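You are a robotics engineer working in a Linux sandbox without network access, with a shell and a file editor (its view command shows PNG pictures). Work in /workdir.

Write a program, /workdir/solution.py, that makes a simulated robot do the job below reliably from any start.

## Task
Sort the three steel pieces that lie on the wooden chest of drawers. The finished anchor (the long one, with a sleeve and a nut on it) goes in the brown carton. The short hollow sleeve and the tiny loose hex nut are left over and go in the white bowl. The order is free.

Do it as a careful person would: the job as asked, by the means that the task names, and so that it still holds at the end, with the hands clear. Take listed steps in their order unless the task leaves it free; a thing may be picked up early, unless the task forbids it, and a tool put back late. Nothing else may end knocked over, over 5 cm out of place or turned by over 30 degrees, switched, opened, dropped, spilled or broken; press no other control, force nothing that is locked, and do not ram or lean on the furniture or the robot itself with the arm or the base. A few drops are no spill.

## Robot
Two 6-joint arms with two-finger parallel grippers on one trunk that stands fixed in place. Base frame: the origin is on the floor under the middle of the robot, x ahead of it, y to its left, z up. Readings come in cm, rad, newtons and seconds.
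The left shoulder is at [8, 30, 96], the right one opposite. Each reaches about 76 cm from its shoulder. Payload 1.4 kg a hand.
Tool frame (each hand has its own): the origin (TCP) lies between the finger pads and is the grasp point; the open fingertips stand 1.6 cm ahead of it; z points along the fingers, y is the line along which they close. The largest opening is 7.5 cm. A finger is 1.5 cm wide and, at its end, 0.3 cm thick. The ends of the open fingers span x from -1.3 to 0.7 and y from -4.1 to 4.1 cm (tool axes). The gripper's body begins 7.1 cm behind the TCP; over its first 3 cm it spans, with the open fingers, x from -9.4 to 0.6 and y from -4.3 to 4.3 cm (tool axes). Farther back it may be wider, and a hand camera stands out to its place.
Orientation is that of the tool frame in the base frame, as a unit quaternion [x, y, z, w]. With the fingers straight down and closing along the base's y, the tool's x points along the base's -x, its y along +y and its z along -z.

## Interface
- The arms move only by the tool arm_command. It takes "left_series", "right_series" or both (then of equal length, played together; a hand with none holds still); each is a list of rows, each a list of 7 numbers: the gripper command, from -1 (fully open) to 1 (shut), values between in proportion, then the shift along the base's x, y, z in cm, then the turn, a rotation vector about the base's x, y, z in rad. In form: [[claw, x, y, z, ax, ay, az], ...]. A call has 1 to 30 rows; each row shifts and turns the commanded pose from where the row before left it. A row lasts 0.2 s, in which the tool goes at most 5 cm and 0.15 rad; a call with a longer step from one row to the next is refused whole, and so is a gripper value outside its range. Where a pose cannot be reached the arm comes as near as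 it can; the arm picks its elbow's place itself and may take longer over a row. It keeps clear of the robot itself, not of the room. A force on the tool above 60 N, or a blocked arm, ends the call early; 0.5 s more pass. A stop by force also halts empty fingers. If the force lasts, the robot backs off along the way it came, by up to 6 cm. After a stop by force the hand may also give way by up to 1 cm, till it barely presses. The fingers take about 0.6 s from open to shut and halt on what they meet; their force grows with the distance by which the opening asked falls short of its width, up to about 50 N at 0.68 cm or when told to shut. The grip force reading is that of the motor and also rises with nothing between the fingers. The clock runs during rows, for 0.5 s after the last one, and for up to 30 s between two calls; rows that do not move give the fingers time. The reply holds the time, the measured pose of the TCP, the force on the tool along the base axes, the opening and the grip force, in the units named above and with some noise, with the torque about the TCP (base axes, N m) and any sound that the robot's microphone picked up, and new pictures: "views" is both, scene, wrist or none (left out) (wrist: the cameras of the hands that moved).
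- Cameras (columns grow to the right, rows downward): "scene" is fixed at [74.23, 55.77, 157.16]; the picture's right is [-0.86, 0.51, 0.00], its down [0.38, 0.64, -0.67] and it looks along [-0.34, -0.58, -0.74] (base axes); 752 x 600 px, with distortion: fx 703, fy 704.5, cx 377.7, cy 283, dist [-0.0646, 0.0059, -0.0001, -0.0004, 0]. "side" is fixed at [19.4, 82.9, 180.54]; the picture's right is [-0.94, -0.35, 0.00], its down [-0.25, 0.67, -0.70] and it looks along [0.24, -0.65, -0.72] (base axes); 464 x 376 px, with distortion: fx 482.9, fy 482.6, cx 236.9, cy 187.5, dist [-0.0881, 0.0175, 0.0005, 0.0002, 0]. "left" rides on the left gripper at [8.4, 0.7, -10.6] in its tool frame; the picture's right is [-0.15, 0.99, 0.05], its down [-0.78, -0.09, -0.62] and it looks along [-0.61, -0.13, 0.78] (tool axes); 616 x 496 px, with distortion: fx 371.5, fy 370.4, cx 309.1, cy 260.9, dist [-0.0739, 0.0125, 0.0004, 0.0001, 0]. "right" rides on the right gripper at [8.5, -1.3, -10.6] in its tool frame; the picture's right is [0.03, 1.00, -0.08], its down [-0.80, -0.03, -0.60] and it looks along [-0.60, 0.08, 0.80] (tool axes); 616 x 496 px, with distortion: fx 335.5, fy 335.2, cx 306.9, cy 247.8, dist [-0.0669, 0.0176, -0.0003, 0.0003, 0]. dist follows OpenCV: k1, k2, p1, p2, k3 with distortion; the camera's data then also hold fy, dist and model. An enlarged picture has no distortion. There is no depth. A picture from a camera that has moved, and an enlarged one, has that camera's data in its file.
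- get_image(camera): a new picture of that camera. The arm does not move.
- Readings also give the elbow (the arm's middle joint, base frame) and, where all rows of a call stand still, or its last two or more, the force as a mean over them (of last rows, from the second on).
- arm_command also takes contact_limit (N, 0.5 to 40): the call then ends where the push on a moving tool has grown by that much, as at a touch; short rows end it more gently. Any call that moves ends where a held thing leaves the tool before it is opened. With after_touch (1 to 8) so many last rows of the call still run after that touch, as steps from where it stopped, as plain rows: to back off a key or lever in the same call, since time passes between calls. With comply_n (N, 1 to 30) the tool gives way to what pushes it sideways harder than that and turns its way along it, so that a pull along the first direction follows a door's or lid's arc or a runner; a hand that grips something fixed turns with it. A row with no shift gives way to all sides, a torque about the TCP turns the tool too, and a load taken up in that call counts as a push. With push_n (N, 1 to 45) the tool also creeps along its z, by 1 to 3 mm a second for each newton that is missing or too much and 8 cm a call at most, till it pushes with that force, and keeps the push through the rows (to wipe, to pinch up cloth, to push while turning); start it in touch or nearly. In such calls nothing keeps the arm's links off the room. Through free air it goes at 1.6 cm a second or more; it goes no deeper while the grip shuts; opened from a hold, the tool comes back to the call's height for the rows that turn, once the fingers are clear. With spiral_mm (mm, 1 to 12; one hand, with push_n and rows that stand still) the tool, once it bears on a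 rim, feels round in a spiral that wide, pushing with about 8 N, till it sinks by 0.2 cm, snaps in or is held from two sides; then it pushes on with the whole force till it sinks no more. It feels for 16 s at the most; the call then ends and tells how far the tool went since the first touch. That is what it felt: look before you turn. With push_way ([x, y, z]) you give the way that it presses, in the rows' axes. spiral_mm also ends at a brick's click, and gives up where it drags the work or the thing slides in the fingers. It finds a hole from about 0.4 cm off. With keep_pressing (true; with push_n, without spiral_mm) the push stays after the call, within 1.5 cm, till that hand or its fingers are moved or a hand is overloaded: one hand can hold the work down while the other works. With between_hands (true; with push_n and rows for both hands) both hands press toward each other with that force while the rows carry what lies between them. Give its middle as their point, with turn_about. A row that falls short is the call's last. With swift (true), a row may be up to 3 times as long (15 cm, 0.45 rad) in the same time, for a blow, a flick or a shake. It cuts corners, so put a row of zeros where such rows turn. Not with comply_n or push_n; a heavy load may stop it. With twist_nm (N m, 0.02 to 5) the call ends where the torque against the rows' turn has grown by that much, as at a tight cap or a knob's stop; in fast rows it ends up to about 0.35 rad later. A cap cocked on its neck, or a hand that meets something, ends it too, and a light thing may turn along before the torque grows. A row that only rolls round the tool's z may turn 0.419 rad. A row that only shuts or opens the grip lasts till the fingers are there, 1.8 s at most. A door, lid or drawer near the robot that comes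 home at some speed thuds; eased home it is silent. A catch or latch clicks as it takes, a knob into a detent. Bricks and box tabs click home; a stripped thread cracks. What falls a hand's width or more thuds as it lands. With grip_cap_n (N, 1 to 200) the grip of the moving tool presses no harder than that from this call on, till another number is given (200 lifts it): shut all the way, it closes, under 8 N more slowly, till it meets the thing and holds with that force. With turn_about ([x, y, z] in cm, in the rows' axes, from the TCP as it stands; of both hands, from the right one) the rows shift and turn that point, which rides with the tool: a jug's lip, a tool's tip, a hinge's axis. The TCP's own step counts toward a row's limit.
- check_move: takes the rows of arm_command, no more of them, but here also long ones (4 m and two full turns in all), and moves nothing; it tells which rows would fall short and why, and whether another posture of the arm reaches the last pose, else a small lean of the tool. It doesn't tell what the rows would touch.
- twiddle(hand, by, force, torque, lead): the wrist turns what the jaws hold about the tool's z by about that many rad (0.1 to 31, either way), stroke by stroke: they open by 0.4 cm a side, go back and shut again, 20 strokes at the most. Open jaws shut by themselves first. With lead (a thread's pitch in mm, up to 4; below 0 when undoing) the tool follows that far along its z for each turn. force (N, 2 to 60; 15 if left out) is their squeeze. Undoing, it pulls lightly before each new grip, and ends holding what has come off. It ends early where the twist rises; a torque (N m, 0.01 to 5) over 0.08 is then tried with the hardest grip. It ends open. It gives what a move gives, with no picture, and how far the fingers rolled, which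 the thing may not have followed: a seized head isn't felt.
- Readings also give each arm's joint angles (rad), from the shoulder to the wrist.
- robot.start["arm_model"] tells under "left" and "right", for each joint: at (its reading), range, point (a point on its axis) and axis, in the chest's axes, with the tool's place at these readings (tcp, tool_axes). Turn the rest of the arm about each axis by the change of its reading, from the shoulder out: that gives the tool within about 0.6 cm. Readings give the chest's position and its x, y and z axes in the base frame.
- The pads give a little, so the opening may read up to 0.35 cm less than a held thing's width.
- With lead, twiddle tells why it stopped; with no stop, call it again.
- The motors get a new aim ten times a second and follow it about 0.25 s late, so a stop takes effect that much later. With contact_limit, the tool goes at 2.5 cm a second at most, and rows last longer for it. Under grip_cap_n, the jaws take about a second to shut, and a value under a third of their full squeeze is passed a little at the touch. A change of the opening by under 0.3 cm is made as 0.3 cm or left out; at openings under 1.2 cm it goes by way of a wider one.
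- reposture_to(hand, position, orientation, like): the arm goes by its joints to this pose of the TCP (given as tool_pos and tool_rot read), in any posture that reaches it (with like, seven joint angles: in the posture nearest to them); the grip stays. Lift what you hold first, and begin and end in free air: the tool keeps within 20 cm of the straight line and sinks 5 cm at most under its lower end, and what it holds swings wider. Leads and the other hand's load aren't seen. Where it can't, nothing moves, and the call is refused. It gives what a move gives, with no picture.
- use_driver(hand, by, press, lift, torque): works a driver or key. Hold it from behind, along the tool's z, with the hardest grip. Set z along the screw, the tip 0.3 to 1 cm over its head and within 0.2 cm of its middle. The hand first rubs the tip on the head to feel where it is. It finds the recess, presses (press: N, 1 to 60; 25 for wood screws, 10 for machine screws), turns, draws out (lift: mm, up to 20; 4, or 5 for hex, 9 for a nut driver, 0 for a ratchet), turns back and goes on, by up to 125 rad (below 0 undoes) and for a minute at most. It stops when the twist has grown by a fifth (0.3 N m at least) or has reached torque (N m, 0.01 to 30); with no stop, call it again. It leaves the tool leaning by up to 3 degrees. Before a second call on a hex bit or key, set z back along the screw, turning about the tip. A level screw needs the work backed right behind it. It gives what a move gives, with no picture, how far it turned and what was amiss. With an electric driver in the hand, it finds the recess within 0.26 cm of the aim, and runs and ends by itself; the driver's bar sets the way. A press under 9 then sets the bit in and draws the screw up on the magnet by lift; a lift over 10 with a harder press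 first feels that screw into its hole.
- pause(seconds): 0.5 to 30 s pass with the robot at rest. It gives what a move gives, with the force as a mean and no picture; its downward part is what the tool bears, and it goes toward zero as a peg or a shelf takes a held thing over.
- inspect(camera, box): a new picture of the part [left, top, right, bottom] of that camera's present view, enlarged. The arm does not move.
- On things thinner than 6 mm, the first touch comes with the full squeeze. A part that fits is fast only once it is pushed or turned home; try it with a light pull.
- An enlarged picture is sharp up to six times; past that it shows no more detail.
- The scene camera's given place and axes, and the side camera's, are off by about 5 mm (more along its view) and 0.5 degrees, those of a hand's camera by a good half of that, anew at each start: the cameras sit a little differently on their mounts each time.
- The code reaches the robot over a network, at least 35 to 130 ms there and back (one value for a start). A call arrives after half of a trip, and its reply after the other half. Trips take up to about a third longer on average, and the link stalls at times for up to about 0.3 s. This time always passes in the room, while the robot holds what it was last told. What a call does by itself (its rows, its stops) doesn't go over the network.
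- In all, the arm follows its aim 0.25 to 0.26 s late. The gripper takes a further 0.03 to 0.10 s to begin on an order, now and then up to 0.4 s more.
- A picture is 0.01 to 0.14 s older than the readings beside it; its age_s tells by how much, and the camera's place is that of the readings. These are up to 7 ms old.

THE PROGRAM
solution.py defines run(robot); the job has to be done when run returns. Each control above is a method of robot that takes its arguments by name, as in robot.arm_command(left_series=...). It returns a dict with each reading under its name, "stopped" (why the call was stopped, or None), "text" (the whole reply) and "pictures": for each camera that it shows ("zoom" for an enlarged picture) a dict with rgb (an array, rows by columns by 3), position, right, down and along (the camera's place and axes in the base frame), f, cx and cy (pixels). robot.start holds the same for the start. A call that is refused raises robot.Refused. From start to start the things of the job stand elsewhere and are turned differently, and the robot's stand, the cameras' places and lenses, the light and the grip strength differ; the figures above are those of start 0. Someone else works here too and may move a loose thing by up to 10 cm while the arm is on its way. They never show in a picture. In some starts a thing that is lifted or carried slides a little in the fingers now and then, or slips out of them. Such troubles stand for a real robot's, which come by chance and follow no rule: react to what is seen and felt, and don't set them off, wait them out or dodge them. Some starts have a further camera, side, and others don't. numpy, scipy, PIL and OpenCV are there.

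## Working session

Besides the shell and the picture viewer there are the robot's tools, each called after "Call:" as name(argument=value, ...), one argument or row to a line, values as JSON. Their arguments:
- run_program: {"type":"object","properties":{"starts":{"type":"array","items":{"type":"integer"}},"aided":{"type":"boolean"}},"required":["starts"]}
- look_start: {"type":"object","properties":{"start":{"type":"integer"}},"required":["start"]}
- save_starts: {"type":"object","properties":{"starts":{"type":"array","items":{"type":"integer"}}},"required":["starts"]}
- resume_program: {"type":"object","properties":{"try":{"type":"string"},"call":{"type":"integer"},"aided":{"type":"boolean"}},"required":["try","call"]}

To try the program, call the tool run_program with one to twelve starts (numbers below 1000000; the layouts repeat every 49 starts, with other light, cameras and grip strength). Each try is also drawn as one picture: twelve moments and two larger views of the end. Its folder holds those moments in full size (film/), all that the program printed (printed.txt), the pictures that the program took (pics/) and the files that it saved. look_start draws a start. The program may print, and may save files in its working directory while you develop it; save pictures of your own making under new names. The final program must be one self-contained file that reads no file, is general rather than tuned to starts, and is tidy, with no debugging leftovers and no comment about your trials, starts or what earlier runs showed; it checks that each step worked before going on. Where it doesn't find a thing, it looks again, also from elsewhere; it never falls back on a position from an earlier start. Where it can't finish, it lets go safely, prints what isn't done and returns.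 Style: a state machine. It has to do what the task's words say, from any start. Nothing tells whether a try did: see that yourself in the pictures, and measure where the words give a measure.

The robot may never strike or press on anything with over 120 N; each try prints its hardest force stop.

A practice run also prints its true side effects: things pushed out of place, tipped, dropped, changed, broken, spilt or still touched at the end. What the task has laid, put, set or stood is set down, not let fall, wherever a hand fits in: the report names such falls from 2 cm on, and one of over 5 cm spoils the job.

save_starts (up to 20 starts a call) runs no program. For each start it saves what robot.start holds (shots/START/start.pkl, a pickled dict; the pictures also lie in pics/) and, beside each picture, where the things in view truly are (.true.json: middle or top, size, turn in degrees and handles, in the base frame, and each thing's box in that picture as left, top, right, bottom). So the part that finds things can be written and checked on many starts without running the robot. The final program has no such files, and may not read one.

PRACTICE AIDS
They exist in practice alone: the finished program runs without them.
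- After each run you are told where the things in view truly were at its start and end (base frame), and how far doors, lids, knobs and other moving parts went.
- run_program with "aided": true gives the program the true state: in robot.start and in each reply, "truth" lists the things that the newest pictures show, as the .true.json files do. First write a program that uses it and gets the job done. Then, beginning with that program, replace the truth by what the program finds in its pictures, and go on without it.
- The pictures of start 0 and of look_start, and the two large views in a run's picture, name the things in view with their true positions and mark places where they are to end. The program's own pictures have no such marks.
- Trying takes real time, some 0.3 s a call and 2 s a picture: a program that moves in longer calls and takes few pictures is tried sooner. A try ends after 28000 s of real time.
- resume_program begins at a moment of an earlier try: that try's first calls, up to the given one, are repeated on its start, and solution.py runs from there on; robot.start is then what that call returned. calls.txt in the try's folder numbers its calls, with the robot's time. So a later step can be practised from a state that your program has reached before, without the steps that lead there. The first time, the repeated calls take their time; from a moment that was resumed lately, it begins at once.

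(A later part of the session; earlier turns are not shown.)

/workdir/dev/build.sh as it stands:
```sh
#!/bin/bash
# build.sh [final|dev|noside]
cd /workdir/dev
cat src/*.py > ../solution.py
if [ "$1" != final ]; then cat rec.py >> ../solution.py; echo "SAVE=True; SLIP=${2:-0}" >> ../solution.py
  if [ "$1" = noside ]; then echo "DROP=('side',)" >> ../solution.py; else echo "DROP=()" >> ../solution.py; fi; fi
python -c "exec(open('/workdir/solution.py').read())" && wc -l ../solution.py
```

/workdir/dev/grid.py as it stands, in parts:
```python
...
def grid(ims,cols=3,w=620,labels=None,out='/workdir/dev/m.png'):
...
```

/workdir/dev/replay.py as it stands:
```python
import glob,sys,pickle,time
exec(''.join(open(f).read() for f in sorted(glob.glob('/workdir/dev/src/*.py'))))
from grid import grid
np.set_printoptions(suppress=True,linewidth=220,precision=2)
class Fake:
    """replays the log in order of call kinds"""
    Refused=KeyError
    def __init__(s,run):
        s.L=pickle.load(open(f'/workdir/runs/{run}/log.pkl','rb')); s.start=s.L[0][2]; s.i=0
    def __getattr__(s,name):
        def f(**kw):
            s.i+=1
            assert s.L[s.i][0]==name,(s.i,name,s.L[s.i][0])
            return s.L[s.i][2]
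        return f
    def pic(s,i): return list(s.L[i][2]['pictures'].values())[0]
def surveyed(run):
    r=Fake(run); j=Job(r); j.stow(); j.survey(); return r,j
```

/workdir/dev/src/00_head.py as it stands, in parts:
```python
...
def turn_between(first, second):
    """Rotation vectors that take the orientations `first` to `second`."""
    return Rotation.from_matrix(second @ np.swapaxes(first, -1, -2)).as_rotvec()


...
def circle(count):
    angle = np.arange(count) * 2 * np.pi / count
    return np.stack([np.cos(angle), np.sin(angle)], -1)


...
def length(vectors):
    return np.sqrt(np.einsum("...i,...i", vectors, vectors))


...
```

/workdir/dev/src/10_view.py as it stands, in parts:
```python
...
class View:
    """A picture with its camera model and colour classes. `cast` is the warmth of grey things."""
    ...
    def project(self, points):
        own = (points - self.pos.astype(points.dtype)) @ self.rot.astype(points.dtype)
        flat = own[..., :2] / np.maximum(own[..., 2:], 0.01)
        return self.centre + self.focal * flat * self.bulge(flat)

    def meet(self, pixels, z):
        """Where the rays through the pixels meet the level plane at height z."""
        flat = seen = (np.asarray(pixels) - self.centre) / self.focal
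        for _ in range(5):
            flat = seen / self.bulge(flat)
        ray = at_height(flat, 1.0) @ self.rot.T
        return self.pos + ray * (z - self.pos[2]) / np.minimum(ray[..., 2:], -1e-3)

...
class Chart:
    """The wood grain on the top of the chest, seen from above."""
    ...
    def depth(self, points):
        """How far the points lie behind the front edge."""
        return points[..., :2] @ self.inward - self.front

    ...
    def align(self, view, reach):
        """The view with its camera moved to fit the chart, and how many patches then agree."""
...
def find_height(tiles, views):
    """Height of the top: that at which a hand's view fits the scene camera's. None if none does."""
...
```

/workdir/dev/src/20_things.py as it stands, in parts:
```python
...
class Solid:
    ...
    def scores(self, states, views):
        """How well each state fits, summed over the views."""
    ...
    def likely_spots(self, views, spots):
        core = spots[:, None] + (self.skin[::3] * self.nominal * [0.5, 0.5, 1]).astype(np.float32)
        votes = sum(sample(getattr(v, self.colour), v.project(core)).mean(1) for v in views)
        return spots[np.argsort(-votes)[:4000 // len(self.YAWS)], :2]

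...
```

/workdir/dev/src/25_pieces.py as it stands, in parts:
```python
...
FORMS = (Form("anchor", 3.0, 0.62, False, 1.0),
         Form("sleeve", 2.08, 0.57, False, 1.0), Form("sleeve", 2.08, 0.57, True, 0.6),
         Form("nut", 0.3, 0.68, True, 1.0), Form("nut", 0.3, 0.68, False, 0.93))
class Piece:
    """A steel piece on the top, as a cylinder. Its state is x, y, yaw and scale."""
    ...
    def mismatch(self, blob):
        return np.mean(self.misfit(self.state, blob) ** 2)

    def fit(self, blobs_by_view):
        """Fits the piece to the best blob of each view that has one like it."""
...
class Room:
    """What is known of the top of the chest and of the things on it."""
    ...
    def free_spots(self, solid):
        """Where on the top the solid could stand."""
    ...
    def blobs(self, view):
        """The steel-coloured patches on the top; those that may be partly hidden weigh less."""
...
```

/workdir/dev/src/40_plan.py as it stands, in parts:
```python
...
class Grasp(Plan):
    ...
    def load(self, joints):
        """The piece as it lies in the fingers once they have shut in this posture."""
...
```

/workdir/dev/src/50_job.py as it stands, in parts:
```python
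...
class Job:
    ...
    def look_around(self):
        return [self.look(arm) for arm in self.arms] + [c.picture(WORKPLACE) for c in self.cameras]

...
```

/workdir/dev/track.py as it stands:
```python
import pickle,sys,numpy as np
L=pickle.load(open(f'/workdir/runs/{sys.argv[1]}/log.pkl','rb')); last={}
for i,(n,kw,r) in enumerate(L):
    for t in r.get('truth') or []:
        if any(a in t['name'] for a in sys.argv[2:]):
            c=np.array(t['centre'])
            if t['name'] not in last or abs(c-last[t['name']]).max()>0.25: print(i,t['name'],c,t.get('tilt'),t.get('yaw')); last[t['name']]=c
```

Call:
run_program(
  starts=[120,125,126,127,128,131,132,133,134],
  aided=true,
)

```text
start 120: the program ran to its end; ended at 262 s after 198 calls; force stops 0; side effects: none; picture: runs/019_start120/film.png
truly, at the start (base frame, cm): finished anchor middle [49.7, 23.0, 92.5], turned -84.0 degrees; packing carton middle [66.5, 25.2, 94.7], turned 98.0 degrees; anchor sleeve middle [56.1, -17.0, 92.4], turned -84.0 degrees; cereal bowl middle [65.1, 0.3, 95.3], turned -142.0 degrees; hex nut middle [47.1, -14.6, 92.2], turned -33.0 degrees; parts bin middle [57.1, 43.9, 98.2], turned -95.0 degrees; top chest drawer middle [62.0, 7.2, 78.0], slid to 0.0 (shut 0.0, open 39.7); desk lamp switch middle [83.2, -33.3, 94.2], slid to -0.0 (shut 0.0, open 0.2); desk lamp middle [77.0, -26.6, 116.1], turned -104.0 degrees
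truly, at the end (base frame, cm): finished anchor middle [67.0, 24.9, 93.0], turned -112.0 degrees; packing carton middle [66.3, 25.7, 94.7], turned 96.0 degrees; anchor sleeve middle [64.8, -0.1, 93.3], turned -67.0 degrees; cereal bowl middle [64.7, 0.3, 95.3], turned -144.0 degrees; hex nut middle [64.8, 1.8, 93.0], turned -33.0 degrees; parts bin middle [57.1, 43.9, 98.2], turned -95.0 degrees
truly, parts that move: top chest drawer slides from 0 (shut) to 397 (open) mm: 0 at the start, 0 to 0 on the way, 0 at the end; desk lamp switch slides from 0 (shut) to 2 (open) mm: -0 at the start, -0 to -0 on the way, -0 at the end; second chest drawer slides from 0 (shut) to 397 (open) mm: 0 at the start, 0 to 0 on the way, 0 at the end
SURVEY: the bin or the lamp was not found
Done: the anchor is in the carton, the sleeve and the nut are in the bowl.
cpu 64

start 125: the program ran to its end; ended at 228 s after 166 calls; force stops 0; side effects: none; picture: runs/019_start125/film.png
truly, at the start (base frame, cm): finished anchor middle [50.0, 12.4, 83.6], turned -97.0 degrees; packing carton middle [61.6, 6.6, 85.4], turned -165.0 degrees; anchor sleeve middle [47.7, -24.0, 83.5], turned -97.0 degrees; cereal bowl middle [60.7, -11.4, 86.3], turned -101.0 degrees; hex nut middle [45.0, -15.1, 83.2], turned 145.0 degrees; parts bin middle [62.5, 27.5, 88.7], turned -87.0 degrees; desk lamp middle [64.1, -36.5, 104.8], turned -117.0 degrees; desk lamp switch middle [68.3, -43.6, 85.0], slid to -0.0 (shut 0.0, open 0.2); top chest drawer middle [57.6, -3.9, 70.5], slid to 0.0 (shut 0.0, open 35.7); sponge middle [74.9, 9.5, 84.5]; desk lamp cord middle [81.6, -23.6, 86.6]
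truly, at the end (base frame, cm): finished anchor middle [61.8, 6.1, 83.9], turned -96.0 degrees; packing carton middle [61.6, 6.6, 85.4], turned -165.0 degrees; anchor sleeve middle [61.7, -12.6, 84.3], turned -70.0 degrees; cereal bowl middle [61.3, -11.3, 86.3], turned -101.0 degrees; hex nut middle [60.9, -10.3, 84.0], turned 142.0 degrees; parts bin middle [62.5, 27.5, 88.7], turned -87.0 degrees; desk lamp middle [64.1, -36.5, 104.8], turned -117.0 degrees
truly, parts that move: desk lamp switch slides from 0 (shut) to 2 (open) mm: -0 at the start, -0 to -0 on the way, -0 at the end; top chest drawer slides from 0 (shut) to 357 (open) mm: 0 at the start, 0 to 0 on the way, 0 at the end; second chest drawer slides from 0 (shut) to 357 (open) mm: 0 at the start, 0 to 0 on the way, 0 at the end
Done: the anchor is in the carton, the sleeve and the nut are in the bowl.
cpu 54

start 126: the program ran to its end; ended at 225 s after 169 calls; force stops 0; side effects: none; picture: runs/019_start126/film.png
truly, at the start (base frame, cm): finished anchor middle [48.4, 12.6, 89.3], turned -94.0 degrees; packing carton middle [67.0, 16.3, 91.4], turned 1.0 degrees; anchor sleeve middle [47.9, -26.7, 89.2], turned -94.0 degrees; cereal bowl middle [57.9, -9.8, 92.2], turned 140.0 degrees; hex nut middle [42.1, -22.0, 88.9], turned -26.0 degrees; parts bin middle [62.4, 32.4, 95.4], turned -93.0 degrees; top chest drawer middle [57.5, -4.5, 75.2], slid to 0.0 (shut 0.0, open 38.5); desk lamp middle [66.3, -39.3, 112.2], turned -114.0 degrees; desk lamp switch middle [71.1, -46.7, 90.9], slid to -0.0 (shut 0.0, open 0.2)
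truly, at the end (base frame, cm): finished anchor middle [68.2, 16.3, 89.7], turned -113.0 degrees; packing carton middle [67.0, 16.3, 91.4], turned 1.0 degrees; anchor sleeve middle [58.6, -11.7, 90.1], turned -65.0 degrees; cereal bowl middle [58.0, -9.5, 92.2], turned 140.0 degrees; hex nut middle [57.4, -8.0, 89.8], turned -24.0 degrees; parts bin middle [62.4, 32.4, 95.4], turned -93.0 degrees
truly, parts that move: top chest drawer slides from 0 (shut) to 385 (open) mm: 0 at the start, 0 to 0 on the way, 0 at the end; desk lamp switch slides from 0 (shut) to 2 (open) mm: -0 at the start, -0 to -0 on the way, -0 at the end; second chest drawer slides from 0 (shut) to 385 (open) mm: 0 at the start, 0 to 0 on the way, 0 at the end
Done: the anchor is in the carton, the sleeve and the nut are in the bowl.
cpu 54

start 127: the program ran to its end; ended at 227 s after 166 calls; force stops 0; side effects: none; picture: runs/019_start127/film.png
truly, at the start (base frame, cm): finished anchor middle [43.5, 20.6, 84.2], turned -87.0 degrees; packing carton middle [63.6, 10.5, 86.0], turned 88.0 degrees; anchor sleeve middle [47.6, -16.2, 84.1], turned -87.0 degrees; cereal bowl middle [56.3, -5.9, 86.7], turned -69.0 degrees; hex nut middle [44.5, -10.6, 83.9], turned 106.0 degrees; parts bin middle [52.0, 38.0, 89.3], turned -73.0 degrees; desk lamp middle [66.3, -25.9, 105.7], turned -107.0 degrees; desk lamp switch middle [71.7, -32.3, 85.7], slid to -0.0 (shut 0.0, open 0.2); top chest drawer middle [54.0, 5.6, 71.0], slid to 0.0 (shut 0.0, open 36.3); sponge middle [72.2, 23.5, 85.1]; mug middle [73.3, 38.3, 88.5], turned -88.0 degrees
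truly, at the end (base frame, cm): finished anchor middle [64.8, 10.1, 84.6], turned -156.0 degrees; packing carton middle [63.7, 11.0, 86.0], turned 87.0 degrees; anchor sleeve middle [57.0, -6.5, 84.9], turned -75.0 degrees; cereal bowl middle [56.4, -5.8, 86.7], turned -69.0 degrees; hex nut middle [56.5, -4.6, 84.6], turned 81.0 degrees; parts bin middle [52.0, 38.0, 89.3], turned -73.0 degrees; desk lamp middle [66.3, -25.9, 105.7], turned -107.0 degrees
truly, parts that move: desk lamp switch slides from 0 (shut) to 2 (open) mm: -0 at the start, -0 to -0 on the way, -0 at the end; top chest drawer slides from 0 (shut) to 363 (open) mm: 0 at the start, 0 to 0 on the way, 0 at the end; second chest drawer slides from 0 (shut) to 363 (open) mm: 0 at the start, 0 to 0 on the way, 0 at the end
Done: the anchor is in the carton, the sleeve and the nut are in the bowl.
cpu 54

start 128: the program ran to its end; ended at 229 s after 158 calls; force stops 0; side effects: none; picture: runs/019_start128/film.png
truly, at the start (base frame, cm): finished anchor middle [48.7, 8.2, 92.3], turned -93.0 degrees; packing carton middle [64.3, 3.7, 94.4], turned -101.0 degrees; anchor sleeve middle [48.4, -32.5, 92.1], turned -93.0 degrees; cereal bowl middle [63.5, -14.1, 95.1], turned 176.0 degrees; hex nut middle [46.3, -21.5, 91.9], turned -11.0 degrees; parts bin middle [59.3, 23.7, 98.0], turned -72.0 degrees; top chest drawer middle [58.3, -9.5, 77.7], slid to 0.0 (shut 0.0, open 39.9)
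truly, at the end (base frame, cm): finished anchor middle [64.0, 6.4, 92.7], turned 120.0 degrees; packing carton middle [64.0, 3.2, 94.4], turned -98.0 degrees; anchor sleeve middle [64.4, -15.5, 93.0], turned -75.0 degrees; cereal bowl middle [64.3, -14.1, 95.1], turned 177.0 degrees; hex nut middle [64.0, -12.8, 92.7], turned 10.0 degrees; parts bin middle [59.3, 23.7, 98.0], turned -72.0 degrees
truly, parts that move: top chest drawer slides from 0 (shut) to 399 (open) mm: 0 at the start, 0 to 0 on the way, 0 at the end; desk lamp switch slides from 0 (shut) to 2 (open) mm: -0 at the start, -0 to -0 on the way, -0 at the end; second chest drawer slides from 0 (shut) to 399 (open) mm: 0 at the start, 0 to 0 on the way, 0 at the end
Done: the anchor is in the carton, the sleeve and the nut are in the bowl.
cpu 55

start 131: the program ran to its end; ended at 241 s after 164 calls; force stops 0; side effects: none; picture: runs/019_start131/film.png
truly, at the start (base frame, cm): finished anchor middle [49.0, 8.4, 83.3], turned -97.0 degrees; packing carton middle [63.4, 1.1, 85.3], turned 4.0 degrees; anchor sleeve middle [46.8, -28.5, 83.2], turned -97.0 degrees; cereal bowl middle [52.5, -11.5, 86.2], turned -43.0 degrees; hex nut middle [40.7, -25.3, 82.9], turned -13.0 degrees; parts bin middle [60.0, 23.2, 88.7], turned -87.0 degrees; desk lamp middle [63.4, -41.2, 104.8], turned -117.0 degrees; top chest drawer middle [56.8, -8.1, 70.1], slid to 0.0 (shut 0.0, open 36.2); desk lamp switch middle [67.7, -48.4, 84.8], slid to -0.0 (shut 0.0, open 0.2); desk lamp cord middle [81.1, -28.0, 86.4]
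truly, at the end (base frame, cm): finished anchor middle [64.5, 1.0, 83.7], turned 87.0 degrees; packing carton middle [63.4, 1.1, 85.3], turned 4.0 degrees; anchor sleeve middle [53.5, -12.4, 84.1], turned -68.0 degrees; cereal bowl middle [52.9, -11.4, 86.2], turned -43.0 degrees; hex nut middle [52.2, -10.0, 83.8], turned 25.0 degrees; parts bin middle [60.0, 23.2, 88.7], turned -87.0 degrees
truly, parts that move: top chest drawer slides from 0 (shut) to 362 (open) mm: 0 at the start, 0 to 0 on the way, 0 at the end; desk lamp switch slides from 0 (shut) to 2 (open) mm: -0 at the start, -0 to -0 on the way, -0 at the end; second chest drawer slides from 0 (shut) to 362 (open) mm: 0 at the start, 0 to 0 on the way, 0 at the end
Done: the anchor is in the carton, the sleeve and the nut are in the bowl.
cpu 50

start 132: the program ran to its end; ended at 236 s after 174 calls; force stops 0; side effects: none; picture: runs/019_start132/film.png
truly, at the start (base frame, cm): finished anchor middle [45.4, 17.0, 90.3], turned -84.0 degrees; packing carton middle [59.9, 16.3, 92.3], turned 153.0 degrees; anchor sleeve middle [51.5, -21.8, 90.2], turned -84.0 degrees; cereal bowl middle [64.1, -5.4, 93.0], turned 133.0 degrees; hex nut middle [50.9, -13.6, 89.9], turned -7.0 degrees; parts bin middle [52.2, 37.2, 95.8], turned -93.0 degrees; top chest drawer middle [57.3, 1.6, 76.2], slid to 0.0 (shut 0.0, open 38.6); sponge middle [73.8, 23.3, 91.3]
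truly, at the end (base frame, cm): finished anchor middle [60.4, 16.4, 90.7], turned -107.0 degrees; packing carton middle [59.9, 16.3, 92.3], turned 153.0 degrees; anchor sleeve middle [59.3, -10.3, 91.0], turned -72.0 degrees; cereal bowl middle [59.4, -9.6, 93.0], turned 134.0 degrees; hex nut middle [58.4, -6.6, 90.7], turned -27.0 degrees; parts bin middle [52.2, 37.2, 95.8], turned -93.0 degrees
truly, parts that move: top chest drawer slides from 0 (shut) to 386 (open) mm: 0 at the start, 0 to 0 on the way, 0 at the end; desk lamp switch slides from 0 (shut) to 2 (open) mm: -0 at the start, -0 to -0 on the way, -0 at the end; second chest drawer slides from 0 (shut) to 386 (open) mm: 0 at the start, 0 to 0 on the way, 0 at the end
Done: the anchor is in the carton, the sleeve and the nut are in the bowl.
cpu 54

start 133: the program ran to its end; ended at 281 s after 197 calls; force stops 0; side effects: none; picture: runs/019_start133/film.png
truly, at the start (base frame, cm): finished anchor middle [43.8, 16.0, 83.6], turned -89.0 degrees; packing carton middle [61.1, 13.6, 85.6], turned 131.0 degrees; anchor sleeve middle [46.1, -20.8, 83.5], turned -89.0 degrees; cereal bowl middle [55.9, -1.6, 86.4], turned -170.0 degrees; hex nut middle [38.4, -13.9, 83.3], turned 124.0 degrees; parts bin middle [53.4, 32.3, 88.7], turned -98.0 degrees; desk lamp middle [64.2, -31.3, 105.0], turned -109.0 degrees; desk lamp switch middle [69.3, -37.8, 85.1], slid to -0.0 (shut 0.0, open 0.2); top chest drawer middle [53.6, 0.6, 70.5], slid to 0.0 (shut 0.0, open 36.1); desk lamp cord middle [80.0, -16.0, 86.8]; mug middle [72.9, 30.7, 87.8], turned -125.0 degrees; sponge middle [72.6, 16.3, 84.6]
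truly, at the end (base frame, cm): finished anchor middle [61.7, 13.7, 84.0], turned -127.0 degrees; packing carton middle [61.1, 13.6, 85.6], turned 131.0 degrees; anchor sleeve middle [57.1, -0.9, 84.3], turned -58.0 degrees; cereal bowl middle [56.0, -0.7, 86.4], turned -170.0 degrees; hex nut middle [56.5, 1.4, 84.1], turned 133.0 degrees; parts bin middle [53.4, 32.3, 88.7], turned -98.0 degrees; desk lamp middle [64.2, -31.3, 105.0], turned -109.0 degrees
truly, parts that move: desk lamp switch slides from 0 (shut) to 2 (open) mm: -0 at the start, -0 to -0 on the way, -0 at the end; top chest drawer slides from 0 (shut) to 361 (open) mm: 0 at the start, 0 to 0 on the way, 0 at the end; second chest drawer slides from 0 (shut) to 361 (open) mm: 0 at the start, 0 to 0 on the way, 0 at the end
Done: the anchor is in the carton, the sleeve and the nut are in the bowl.
cpu 75

start 134: the program ran to its end; ended at 231 s after 168 calls; force stops 0; side effects: none; picture: runs/019_start134/film.png
truly, at the start (base frame, cm): finished anchor middle [49.5, 10.5, 92.8], turned -95.0 degrees; packing carton middle [63.4, 3.9, 95.0], turned 133.0 degrees; anchor sleeve middle [48.0, -30.4, 92.7], turned -95.0 degrees; cereal bowl middle [69.1, -16.1, 95.9], turned -165.0 degrees; hex nut middle [49.7, -22.0, 92.4], turned 89.0 degrees; parts bin middle [63.1, 26.4, 99.1], turned -52.0 degrees; top chest drawer middle [58.6, -7.6, 78.1], slid to 0.0 (shut 0.0, open 40.2)
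truly, at the end (base frame, cm): finished anchor middle [64.9, 4.8, 93.2], turned 66.0 degrees; packing carton middle [63.6, 3.7, 95.0], turned 134.0 degrees; anchor sleeve middle [70.8, -17.2, 93.6], turned -53.0 degrees; cereal bowl middle [69.1, -16.1, 95.9], turned -165.0 degrees; hex nut middle [68.9, -14.9, 93.3], turned 72.0 degrees; parts bin middle [63.1, 26.4, 99.1], turned -52.0 degrees
truly, parts that move: top chest drawer slides from 0 (shut) to 402 (open) mm: 0 at the start, 0 to 0 on the way, 0 at the end; desk lamp switch slides from 0 (shut) to 2 (open) mm: -0 at the start, -0 to -0 on the way, -0 at the end; second chest drawer slides from 0 (shut) to 402 (open) mm: 0 at the start, 0 to 0 on the way, 0 at the end
Done: the anchor is in the carton, the sleeve and the nut are in the bowl.
cpu 58
```

```bash
cd /workdir/dev; ./build.sh final; grep -v " cal " ../runs/019_start120/trace.txt | head -30 | cut -c1-170; echo; grep -E "^==|seen|MOVED|miss" ../runs/019_start133/trace.txt | cut -c1-170; echo; grep -h "FAILED" ../runs/019_*/trace.txt | wc -l; grep -h "feel" ../runs/019_*/trace.txt | wc -l; grep -h -A4 " h " ../runs/019_*/trace.txt | awk '$1!="h"&&$1!="--"{printf "%s %s  ",$1,$NF} $1=="lamp"{print ""}'
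```

```text
1495 ../solution.py
== STOW None call 1 t=0.0
== SURVEY None call 3 t=5.8
 eye right [-0.06 -0.31  0.15]
 eye left [-0.   -0.03  0.27]
 [16] reg [0, 19, 0, 24, 295] 
 h 91.29 front 44.75 [0.99 0.11] 
  bowl [66.24 -0.12 -0.    1.    0.    0.  ] [2.56] 
  carton [67.58 25.16  1.72  1.02  0.    0.  ] [2.2] 
  lamp [ 89.08 -29.94   0.11   1.     0.     0.  ] [1.37]
== RECOVER None call 17 t=None
== STOW None call 17 t=None
== SURVEY None call 19 t=30.8
 eye right [-0.01  0.    0.01]
 eye left [-0. -0.  0.]
 h 91.09 front 44.75 [0.99 0.11] 
  bowl [66.21 -0.28 -0.05  1.01  0.    0.  ] [3.8] 
  carton [67.56 25.14  1.71  1.03  0.    0.  ] [2.66] 
  lamp [ 89.09 -30.12   0.11   1.     0.     0.  ] [2.1]
== CHOOSE None call 37 t=None
 seen anchor [50.34 22.81  0.2   1.06] 1.96 nut^ [ 48.   -15.52   0.51   1.08] 2.74 sleeve [ 57.13 -17.96   0.11   1.07] 3.46
 plan Grasp right [ 0.3   0.45  0.   -0.    4.    0.6   0.   -1.36] 0.0
 plan SetDown right [-0.08  0.78  1.44  0.51  0.87  0.02 -0.15 -0.25  0.09] 2.21 fall 1.44
== APPROACH nut call 41 t=None
 seen nut^ [ 48.   -15.56   2.2    1.08] 1.84 anchor [50.33 22.81  0.2   1.06] 1.99 sleeve [ 57.15 -17.98   0.1    1.07] 2.55
 plan Grasp right [ 0.3   0.45  0.   -0.    4.    0.6   0.   -1.36] 0.0
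== DESCEND nut call 46 t=None
 seen nut^ [ 48.03 -15.54   0.45   1.07] 0.95
 feel False calls 49 55 tip [ 47.81 -15.55  91.31] goal [ 47.73 -15.63  90.29] lag [  1.  14.  18. -13.  -1.   3.] w 3.92
 seen nut^ [ 48.03 -15.53   0.44   1.07] 0.96
 miss 1.14 [0.28 0.07 0.12]

== STOW None call 1 t=0.0
== SURVEY None call 3 t=5.8
== CHOOSE None call 17 t=None
 seen nut^ [ 43.85 -10.71   0.4    0.98] 0.75 anchor [43.58 13.88  0.09  0.97] 1.10 sleeve [ 45.98 -24.67   3.13   0.98] 1.78
== APPROACH nut call 21 t=None
 seen nut^ [ 40.28 -10.64   0.97   1.05] 0.38 sleeve [ 45.96 -24.64   3.14   0.97] 0.92 anchor [43.56 13.89  0.08  0.97] 1.11
 seen nut^ [ 37.88 -17.19   0.53   0.98] 0.81 anchor [43.46 14.06  0.11  0.98] 1.08 sleeve [ 45.98 -24.51   3.16   0.99] 2.51
 seen nut [ 37.59 -17.42   0.39   0.96] 0.84 anchor [43.55 13.96  0.11  0.96] 1.50 sleeve [ 45.98 -24.5    0.01   0.99] 2.53
== DESCEND nut call 36 t=None
 seen anchor [43.73 14.59  0.19  0.99] 0.70 nut [ 37.53 -17.48   0.25   0.94] 0.83 sleeve [ 45.96 -24.49   0.01   0.97] 0.90
 seen anchor [43.89 14.87  0.15  0.99] 0.61 nut [ 37.43 -17.53   0.19   0.93] 0.76 sleeve [ 45.97 -24.5    0.01   0.97] 0.90
 miss 2.04 [0.52 0.36 0.15]
 seen anchor [43.77 14.64  0.16  0.98] 0.72 nut [ 37.51 -17.48   0.24   0.94] 0.83 sleeve [ 45.97 -24.5    0.01   0.98] 0.90
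 seen anchor [43.86 14.87  0.17  0.98] 0.64 nut [ 37.43 -17.53   0.21   0.93] 0.80 sleeve [ 45.95 -24.5    0.01   0.97] 0.91
 miss 0.89 [0.24 0.12 0.11]
== GRIP nut call 63 t=None
== CARRY nut call 66 t=93.1
== SET_DOWN nut call 71 t=None
== WITHDRAW nut call 92 t=130.6
== CHOOSE nut call 94 t=136.6
 MOVED bowl [56.04 -4.32  0.09] [55.99 -3.81  0.06] [1.92 2.85]
 seen anchor [43.57 13.94  0.1   0.97] 1.81 sleeve [ 46.   -24.53   0.02   0.99] 2.47
== APPROACH sleeve call 98 t=None
 seen anchor [43.59 13.87  0.09  0.97] 1.12 sleeve [ 45.99 -24.52   0.01   0.99] 2.58
== DESCEND sleeve call 103 t=None
 seen sleeve [ 45.95 -24.47   0.02   0.98] 0.89
 seen sleeve [ 45.94 -24.45   0.01   0.97] 0.90
 miss 0.21 [ 0.02 -0.15  0.1 ]
== GRIP sleeve call 114 t=None
== CARRY sleeve call 117 t=165.8
== SET_DOWN sleeve call 122 t=None
== WITHDRAW sleeve call 142 t=200.9
== CHOOSE sleeve call 144 t=206.9
 MOVED bowl [55.99 -3.81  0.06] [56.21 -3.38  0.05] [2.1  2.87]
 seen anchor [43.56 13.93  0.1   0.97] 1.84
== APPROACH anchor call 148 t=None
 seen anchor [43.52 13.89  0.1   0.97] 1.69
== DESCEND anchor call 153 t=None
 seen anchor [43.55 13.86  0.09  0.98] 0.76
 seen anchor [43.93 13.87  0.09  0.96] 0.74
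 miss 0.59 [0.48 0.04 0.14]
== GRIP anchor call 166 t=None
== CARRY anchor call 169 t=237.8
== SET_DOWN anchor call 174 t=None
== WITHDRAW anchor call 192 t=271.9
== CHOOSE anchor call 194 t=278.1
 seen

12
79
bowl [2.56]  carton [2.2]  lamp [1.37]  
== t=None  bowl [3.8]  carton [2.66]  lamp [2.1]  
== t=None  bowl [4.35]  bin [2.67]  carton [2.77]  lamp [2.8]  
bowl [3.6]  bin [2.01]  carton [2.06]  lamp [1.74]  
bowl [4.89]  bin [1.6]  carton [2.72]  lamp [2.89]  
bowl [3.65]  bin [2.04]  carton [1.65]  lamp [1.22]  
bowl [4.28]  bin [2.61]  carton [2.06]  lamp [2.56]  
bowl [2.12]  bin [1.11]  carton [3.23]  lamp [1.59]  
bowl [2.71]  bin [1.48]  carton [1.54]  lamp [2.17]  
bowl [3.12]  bin [1.59]  carton [2.25]  lamp [2.16]  
```

```bash
cd /workdir/dev; cat grid.py; python track.py 019_start133 nut | head -4; cat > t5.py <<'E'
from replay import *
V=[]
old=Room.find_solids
def fs(s,v): V[:]=v; old(s,v); V.append(s)
Room.find_solids=fs
try: r,j=surveyed(sys.argv[1])
except Trouble as t: print(t)
room=V.pop()
ims=[]
for v in V:
    im=(np.exp(v.log)-2).clip(0,255).astype(np.uint8); o=im.copy(); o[v.yellow]=(255,0,255); ims.append(((im*0.6+o*0.4)).astype(np.uint8))
    print(round(float(v.cast),2),v.yellow.mean().round(3),v.wood.mean().round(2))
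from PIL import Image
rows=[np.hstack([cv2.resize(i,(420,300)) for i in ims[k:k+3]]+[np.zeros((300,420,3),np.uint8)]*(3-len(ims[k:k+3]))) for k in range(0,len(ims),3)]
Image.fromarray(np.vstack(rows)).save('m.png')
b=room.bin; sp=room.free_spots(b); print(sp[:,:2].min(0),sp[:,:2].max(0)); ls=b.likely_spots(V,sp); print(ls.mean(0),ls.min(0),ls.max(0))
st,sc=b.fit(V,[[58,43.7,-0.087,1,0,0]],[0.5,0.5,0.05,0.05,0.05,0.05]); print(st,sc,[b.scores(st[None],[v])[0].round(2) for v in V])
E
python t5.py 019_start120
```

```text
import sys,cv2,numpy as np
def grid(ims,cols=3,w=620,labels=None,out='/workdir/dev/m.png'):
    o=[];h=int(w*0.8)
    for i,im in enumerate(ims):
        s=min(w/im.shape[1],h/im.shape[0]); im=cv2.resize(im,None,fx=s,fy=s,interpolation=cv2.INTER_AREA if s<1 else cv2.INTER_CUBIC)[:h,:w]
        if im.ndim==2: im=np.dstack([im]*3)
        c=np.zeros((h,w,3),np.uint8); c[:im.shape[0],:im.shape[1]]=im
        if labels: cv2.putText(c,str(labels[i]),(4,16),0,0.5,(0,0,255),1,cv2.LINE_AA)
        o.append(c)
    while len(o)%cols: o.append(o[0]*0)
    cv2.imwrite(out,np.vstack([np.hstack(o[i:i+cols]) for i in range(0,len(o),cols)]))
if __name__=='__main__':
    fs=sys.argv[3:]
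    g=(255*(np.arange(256)/255)**0.7).astype(np.uint8)
    grid([g[cv2.imread(f)] for f in fs],int(sys.argv[1]),int(sys.argv[2]),[f.split('/')[-1] for f in fs])
0 hex nut [ 38.4 -13.9  83.3] 0 124.0
65 hex nut [ 37.6 -14.3  85.3] 1 124.0
66 hex nut [55.3 -0.8 93. ] 5 123.0
71 hex nut [55.6 -0.5 91.7] 5 129.0
the bin or the lamp was not found
-0.09 0.045 0.51
-0.15 0.003 0.47
-0.14 0.014 0.45
-0.13 0.002 0.43
-0.19 0.0 0.31
-0.18 0.06 0.39
[ 42. -51.] [93. 47.]
[64.91 38.8 ] [51. 32.] [80. 46.]
[58.04 44.02 -0.13  0.99  0.09 -0.02] 0.51935276232902 [np.float64(0.11), np.float64(0.0), np.float64(0.21), np.float64(0.02), np.float64(0.0), np.float64(0.18)]
```

View /workdir/dev/m.png

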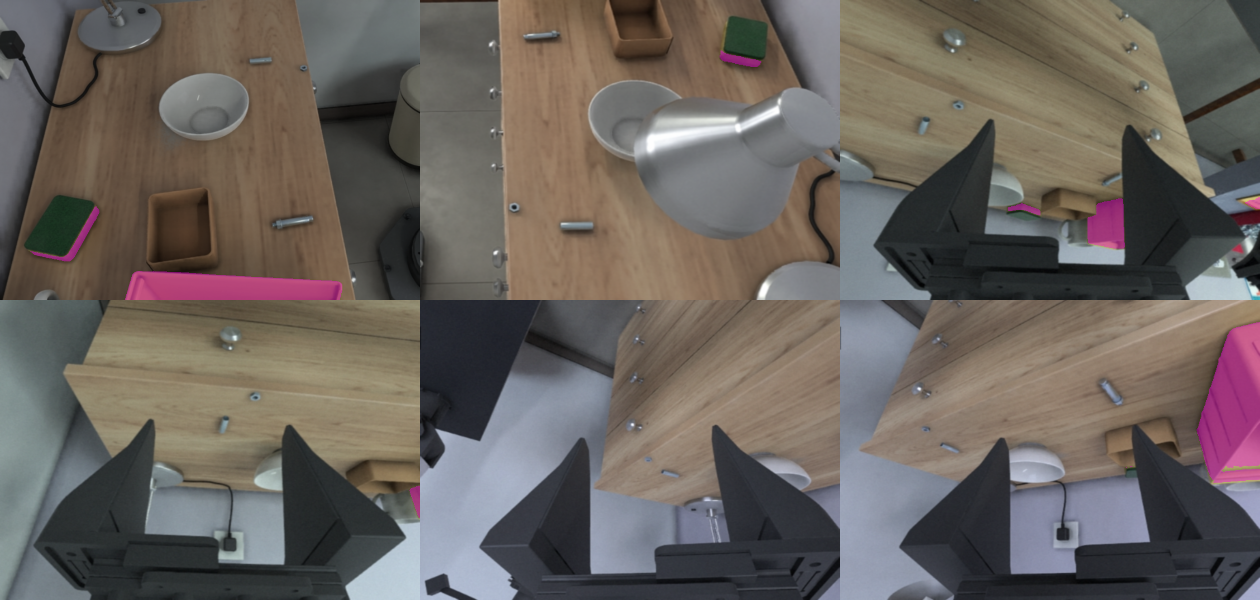

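```bash
cd /workdir/dev; cat > t6.py <<'E'
from replay import *
r,j=surveyed(sys.argv[1]); room=j.room
print('front',room.chart.front,room.chart.inward)
V=j.look_around(); P=np.array(eval(sys.argv[2])+[room.chart.height+0.3]); print('depth',room.chart.depth(P))
ims=[];crops=[]
for v in V:
    im=(np.exp(v.log)-2).clip(0,255).astype(np.uint8)[...,::-1].copy(); u=v.project(P[None])[0]
    c=cv2.getRectSubPix(im,(80,64),tuple(map(float,u))); crops.append(c)
    B=room.blobs(v)
    for o in v.outlines: cv2.polylines(im,[o],True,(255,0,0),2)
    for b in B: cv2.polylines(im,[b.outline],True,(0,255,0),2)
    cv2.circle(im,tuple(u.astype(int)),22,(0,0,255),1)
    print([(v.meet(b.outline,P[2]).mean(0)[:2].round(1).tolist(),b.weight) for b in B]); ims.append(im)
grid(ims+crops,4,400)
bv=[room.blobs(v) for v in V]
G=[Piece(f,room.chart.height,b) for bs in bv for b in bs for f in FORMS[3:]]
for g in G: g.fit(bv)
for g in sorted(G,key=lambda g:-g.support)[:8]: print(g.form.upright,g.state,round(g.support,2),[(V.index(b.view),round(g.mismatch(b),2)) for b in g.blobs])
E
python t6.py 019_start133 "[37.6,-17.5]"
```

```text
front 36.625 [1.   0.02]
depth 0.6388657445088057
[([44.1, 13.8], 1.0)]
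[([43.9, -10.7], 1.0), ([37.9, 17.4], 1.0), ([52.5, -18.7], 1.0)]
[([45.9, -25.1], 1.0), ([43.1, 13.5], 0.3)]
[([45.9, -24.9], 1.0), ([55.5, -10.0], 0.3), ([43.3, 13.6], 0.3), ([73.2, 12.2], 1.0)]
True [ 43.85 -10.71   0.4    0.98] 0.75 [(1, np.float64(0.32))]
False [ 43.6  -10.89   0.66   0.98] 0.67 [(1, np.float64(0.37))]
False [37.77 16.97  1.3   0.97] 0.27 [(1, np.float64(2.43))]
True [37.95 17.42  3.78  0.97] 0.25 [(1, np.float64(2.98))]
True [ 45.95 -24.9    1.94   1.08] 0.03 [(3, np.float64(13.1))]
True [ 45.95 -24.9    6.27   1.08] 0.03 [(3, np.float64(13.09))]
False [ 46.   -24.48   4.67   1.08] 0.03 [(3, np.float64(12.96))]
False [ 46.   -24.48   4.71   1.08] 0.03 [(3, np.float64(12.95))]
```

View /workdir/dev/m.png

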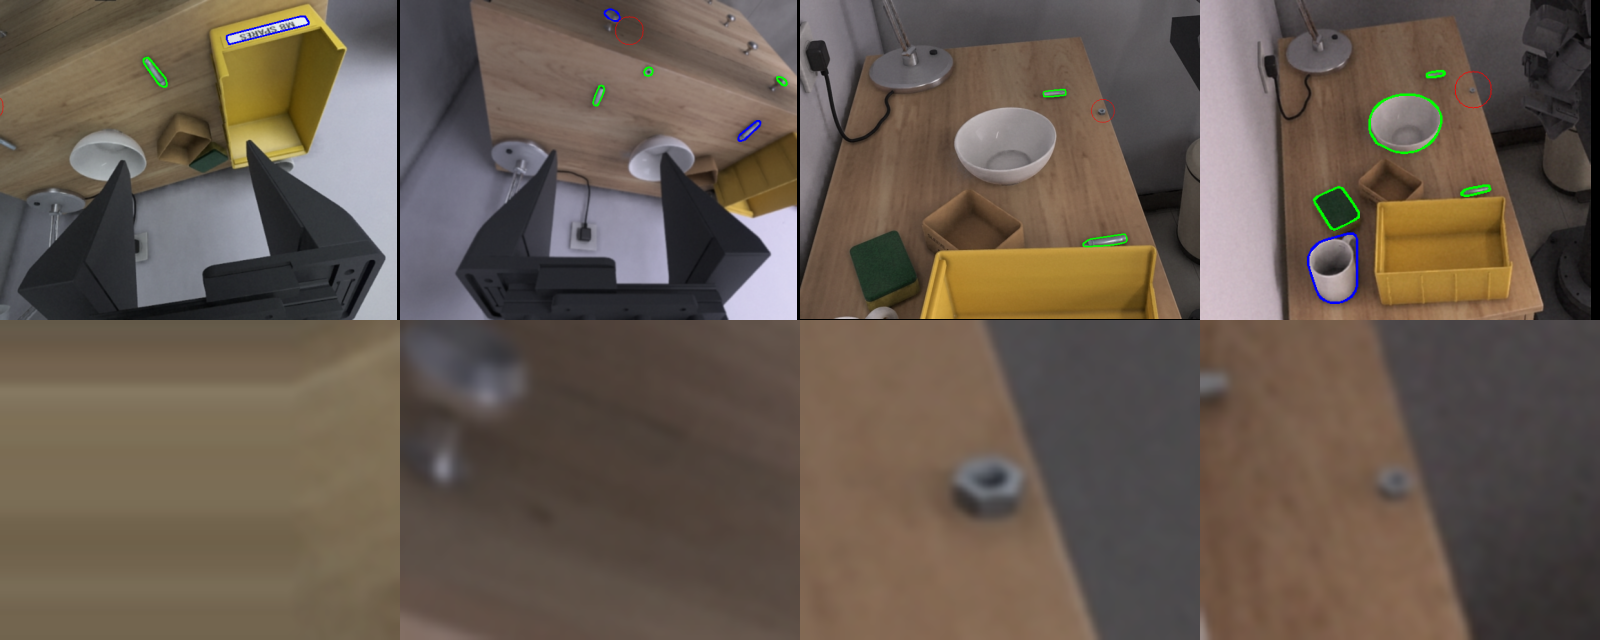

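```bash
cd /workdir/dev; grep -E "reg|cal right|^==| h |eye" ../runs/019_start133/trace.txt | cut -c1-170 | head -50; for d in ../runs/01[2-59]_*; do awk -v d=$d '/== APPROACH/{exit} /FAILED/{n++} END{if(n)print d,n}' $d/trace.txt; done
```

```text
== STOW None call 1 t=0.0
== SURVEY None call 3 t=5.8
 eye right [0.04 0.14 0.03]
 eye left [ 0.29  0.23 -0.35]
 [16] reg [0, 10, 7, 14, 9, 0, 17, 15] FAILED
 [16] reg [0, 0, 10, 11, 16, 14, 14, 14] FAILED
 h 80.95 front 36.625 [1.   0.02] 
== CHOOSE None call 17 t=None
 [18] reg [10, 12, 20, 24, 14, 10, 18, 10] FAILED
== APPROACH nut call 21 t=None
 [23] reg [10, 12, 13, 0, 21, 17, 0, 0] FAILED
 [28] reg [0, 0, 0, 88] 
 [28] cal right tip [ 36.69 -17.15  85.11] d [-0.94 -5.15 -2.17] rot [-3.46  4.43  2.46]
 [33] cal right tip [ 35.12 -18.3   87.29] d [-0.07  0.05 -0.01] rot [-0.14 -0.15  0.  ]
== DESCEND nut call 36 t=None
 [38] cal right tip [ 37.45 -17.49  82.94] d [ 0.05 -0.01 -0.15] rot [-0.12  0.04  0.07]
 [49] cal right tip [ 37.46 -17.53  81.43] d [-0.04 -0.01  0.14] rot [ 0.1  -0.02 -0.03]
 [52] cal right tip [ 37.43 -17.53  82.81] d [ 0.03  0.02 -0.18] rot [ 0.11  0.09 -0.11]
 [62] cal right tip [ 37.57 -17.52  81.1 ] d [ 0.04 -0.03  0.04] rot [-0.07 -0.1   0.02]
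== GRIP nut call 63 t=None
== CARRY nut call 66 t=93.1
 [68] cal right tip [55.28 -3.71 91.22] d [-0.17 -0.63 -0.08] rot [-0.29  0.6  -1.43]
== SET_DOWN nut call 71 t=None
== WITHDRAW nut call 92 t=130.6
== CHOOSE nut call 94 t=136.6
 [95] cal right tip [ 30.78 -28.11 109.26] d [-0.06  0.24  1.23] rot [ 0.39 -0.83  1.45]
== APPROACH sleeve call 98 t=None
 [100] cal right tip [ 43.27 -23.68  86.9 ] d [ 0.61  0.18 -0.97] rot [ 0.05 -0.05  0.13]
== DESCEND sleeve call 103 t=None
 [104] cal right tip [ 45.4  -24.49  82.81] d [ 0.02 -0.01 -0.22] rot [0.01 0.16 0.  ]
 [113] cal right tip [ 45.76 -24.6   81.04] d [ 0.01 -0.13  0.01] rot [ 0.01  0.03 -0.14]
== GRIP sleeve call 114 t=None
== CARRY sleeve call 117 t=165.8
 [119] cal right tip [56.03 -5.86 91.14] d [-0.5  -0.82 -0.05] rot [-0.6   0.67 -1.85]
== SET_DOWN sleeve call 122 t=None
== WITHDRAW sleeve call 142 t=200.9
== CHOOSE sleeve call 144 t=206.9
 [145] cal right tip [ 30.77 -28.14 109.44] d [-0.02  0.69  1.16] rot [ 0.54 -0.85  1.82]
== APPROACH anchor call 148 t=None
 [150] cal right tip [ 30.76 -28.13 109.46] d [-0.01  0.01  0.01] rot [-0.02 -0.   -0.02]
== DESCEND anchor call 153 t=None
 [165] reg [64, 64] 
== GRIP anchor call 166 t=None
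== CARRY anchor call 169 t=237.8
 [170] reg [50, 48, 49, 47, 50, 48, 51, 47] 
 [171] cal right tip [ 30.77 -28.16 109.46] d [ 0.01 -0.04  0.  ] rot [0.05 0.02 0.04]
== SET_DOWN anchor call 174 t=None
== WITHDRAW anchor call 192 t=271.9
== CHOOSE anchor call 194 t=278.1
 [195] cal right tip [ 30.77 -28.14 109.46] d [-0.    0.02 -0.  ] rot [-0.02 -0.   -0.01]
../runs/019_start133 3
```

```bash
cd /workdir/dev; cat > t_reg.py <<'E'
from replay import *
import json,os
from PIL import Image
def pic(f):
    j=json.load(open(f[:-4]+'.json')); j['rgb']=np.array(Image.open(f).convert('RGB')); return j
def survey_pics(run):
    fs=sorted(glob.glob(f'/workdir/runs/{run}/pics/*.png')); whole=View(pic([f for f in fs if f.endswith('000_scene.png')][0])); fs=[f for f in fs if '/000_' not in f]
    return [View(pic(f),whole.cast) for f in fs if 'zoom' in f and fs.index(f)<4],[View(pic(f)) for f in [f for f in fs if 'zoom' not in f][:4]]
def chain(chart,v,reaches):
    for r in reaches: v,c=chart.align(v,r)
    return v,c
if __name__=='__main__':
  for run in sys.argv[1:]:
    tiles,views=survey_pics(run); h=find_height(tiles,views); chart=Chart(tiles,h); coarse=Chart(tiles,h,0.2)
    for v in views:
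        out=[]
        for ch,rs in ((chart,(4,)),(chart,(8,)),(chart,(12,)),(coarse,(12,))):
            t=time.time(); f,c0=chain(ch,v,rs); t=time.time()-t; f,c=chain(chart,f,(4,1.2,0.6)); out.append(f'{c0:3d}>{c:3d} {t:.2f}s {np.degrees(length(turn_between(v.rot,f.rot))):.1f}d')
        print(run,round(h,1),' | '.join(out),f.pos-v.pos)
E
cat ../runs/019_start133/pics/011_right.json; echo; python t_reg.py 019_start133 014_start74 019_start120 016_start113
```

```text
{"position": [17.47, -21.39, 117.52], "right": [-0.6858, 0.7279, -0.0011], "down": [0.3877, 0.3666, 0.8457], "along": [0.616, 0.5796, -0.5337], "f": 324.1, "cx": 308.6, "cy": 256.7, "fy": 324.5, "dist": [-0.0059, 0.0043, 0.0003, -0.0003, 0], "model": "radial", "age_s": 0.112}
019_start133 81.2  17>  0 0.12s 3.6d | 157>346 0.23s 5.9d | 238>346 0.27s 5.9d | 232>346 0.18s 5.9d [-0.1  -4.71 -0.  ]
019_start133 81.2   2> 14 0.12s 8.6d | 217>417 0.26s 5.9d | 316>417 0.31s 5.9d | 300>417 0.21s 5.9d [-0.56 -4.45 -0.02]
019_start133 81.2 303>299 0.09s 0.5d | 291>299 0.20s 0.5d | 286>299 0.24s 0.5d | 272>299 0.16s 0.5d [-1.58 -1.04 -0.44]
019_start133 81.2 262>269 0.08s 0.8d | 253>269 0.17s 0.8d | 250>269 0.20s 0.8d | 248>269 0.13s 0.8d [-1.86 -0.89 -0.17]
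014_start74 91.4 186>204 0.08s 2.6d | 184>204 0.17s 2.6d | 183>204 0.20s 2.6d | 177>204 0.13s 2.6d [-0.28  0.08  0.02]
014_start74 91.4 350>353 0.10s 2.1d | 339>353 0.24s 2.1d | 330>353 0.29s 2.1d | 327>353 0.19s 2.1d [ 0.1   0.23 -0.14]
014_start74 91.4   9>  0 0.10s 18.5d |  24>173 0.19s 4.9d |  25>172 0.21s 4.9d |  14>167 0.14s 4.9d [ 1.6   1.09 -0.92]
014_start74 91.4   7> 12 0.11s 20.9d |  18>229 0.23s 5.1d |  46>230 0.26s 5.1d |  45>231 0.18s 5.1d [ 1.14  0.44 -0.89]
019_start120 91.3   7>293 0.11s 5.7d | 155>295 0.20s 5.7d | 217>295 0.24s 5.7d | 196>295 0.15s 5.7d [ 0.5  -1.1   0.01]
019_start120 91.3  26>344 0.11s 5.1d | 241>343 0.22s 5.1d | 245>342 0.26s 5.1d | 252>343 0.17s 5.1d [ 0.72 -0.69 -0.21]
019_start120 91.3 159>210 0.07s 4.2d | 216>210 0.16s 4.2d | 213>210 0.18s 4.2d | 209>210 0.12s 4.2d [-0.07 -0.16 -0.64]
019_start120 91.3 136>301 0.09s 4.6d | 242>302 0.21s 4.6d | 270>301 0.25s 4.6d | 259>301 0.16s 4.6d [-0.1   0.25 -0.6 ]
016_start113 91.5  71>195 0.07s 3.8d |  95>196 0.15s 3.8d |  94>195 0.18s 3.8d |  86>196 0.12s 3.8d [-0.96  1.05  0.04]
016_start113 91.5 156>350 0.09s 3.8d | 177>350 0.21s 3.8d | 181>350 0.25s 3.8d | 187>350 0.16s 3.8d [-0.83  0.7  -0.03]
016_start113 91.5 231>231 0.09s 0.6d | 219>231 0.18s 0.6d | 215>231 0.21s 0.6d | 198>231 0.13s 0.6d [0.09 0.49 0.22]
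016_start113 91.5 231>253 0.08s 0.8d | 221>253 0.18s 0.8d | 215>253 0.22s 0.8d | 215>253 0.14s 0.8d [-0.18  0.55  0.21]
```

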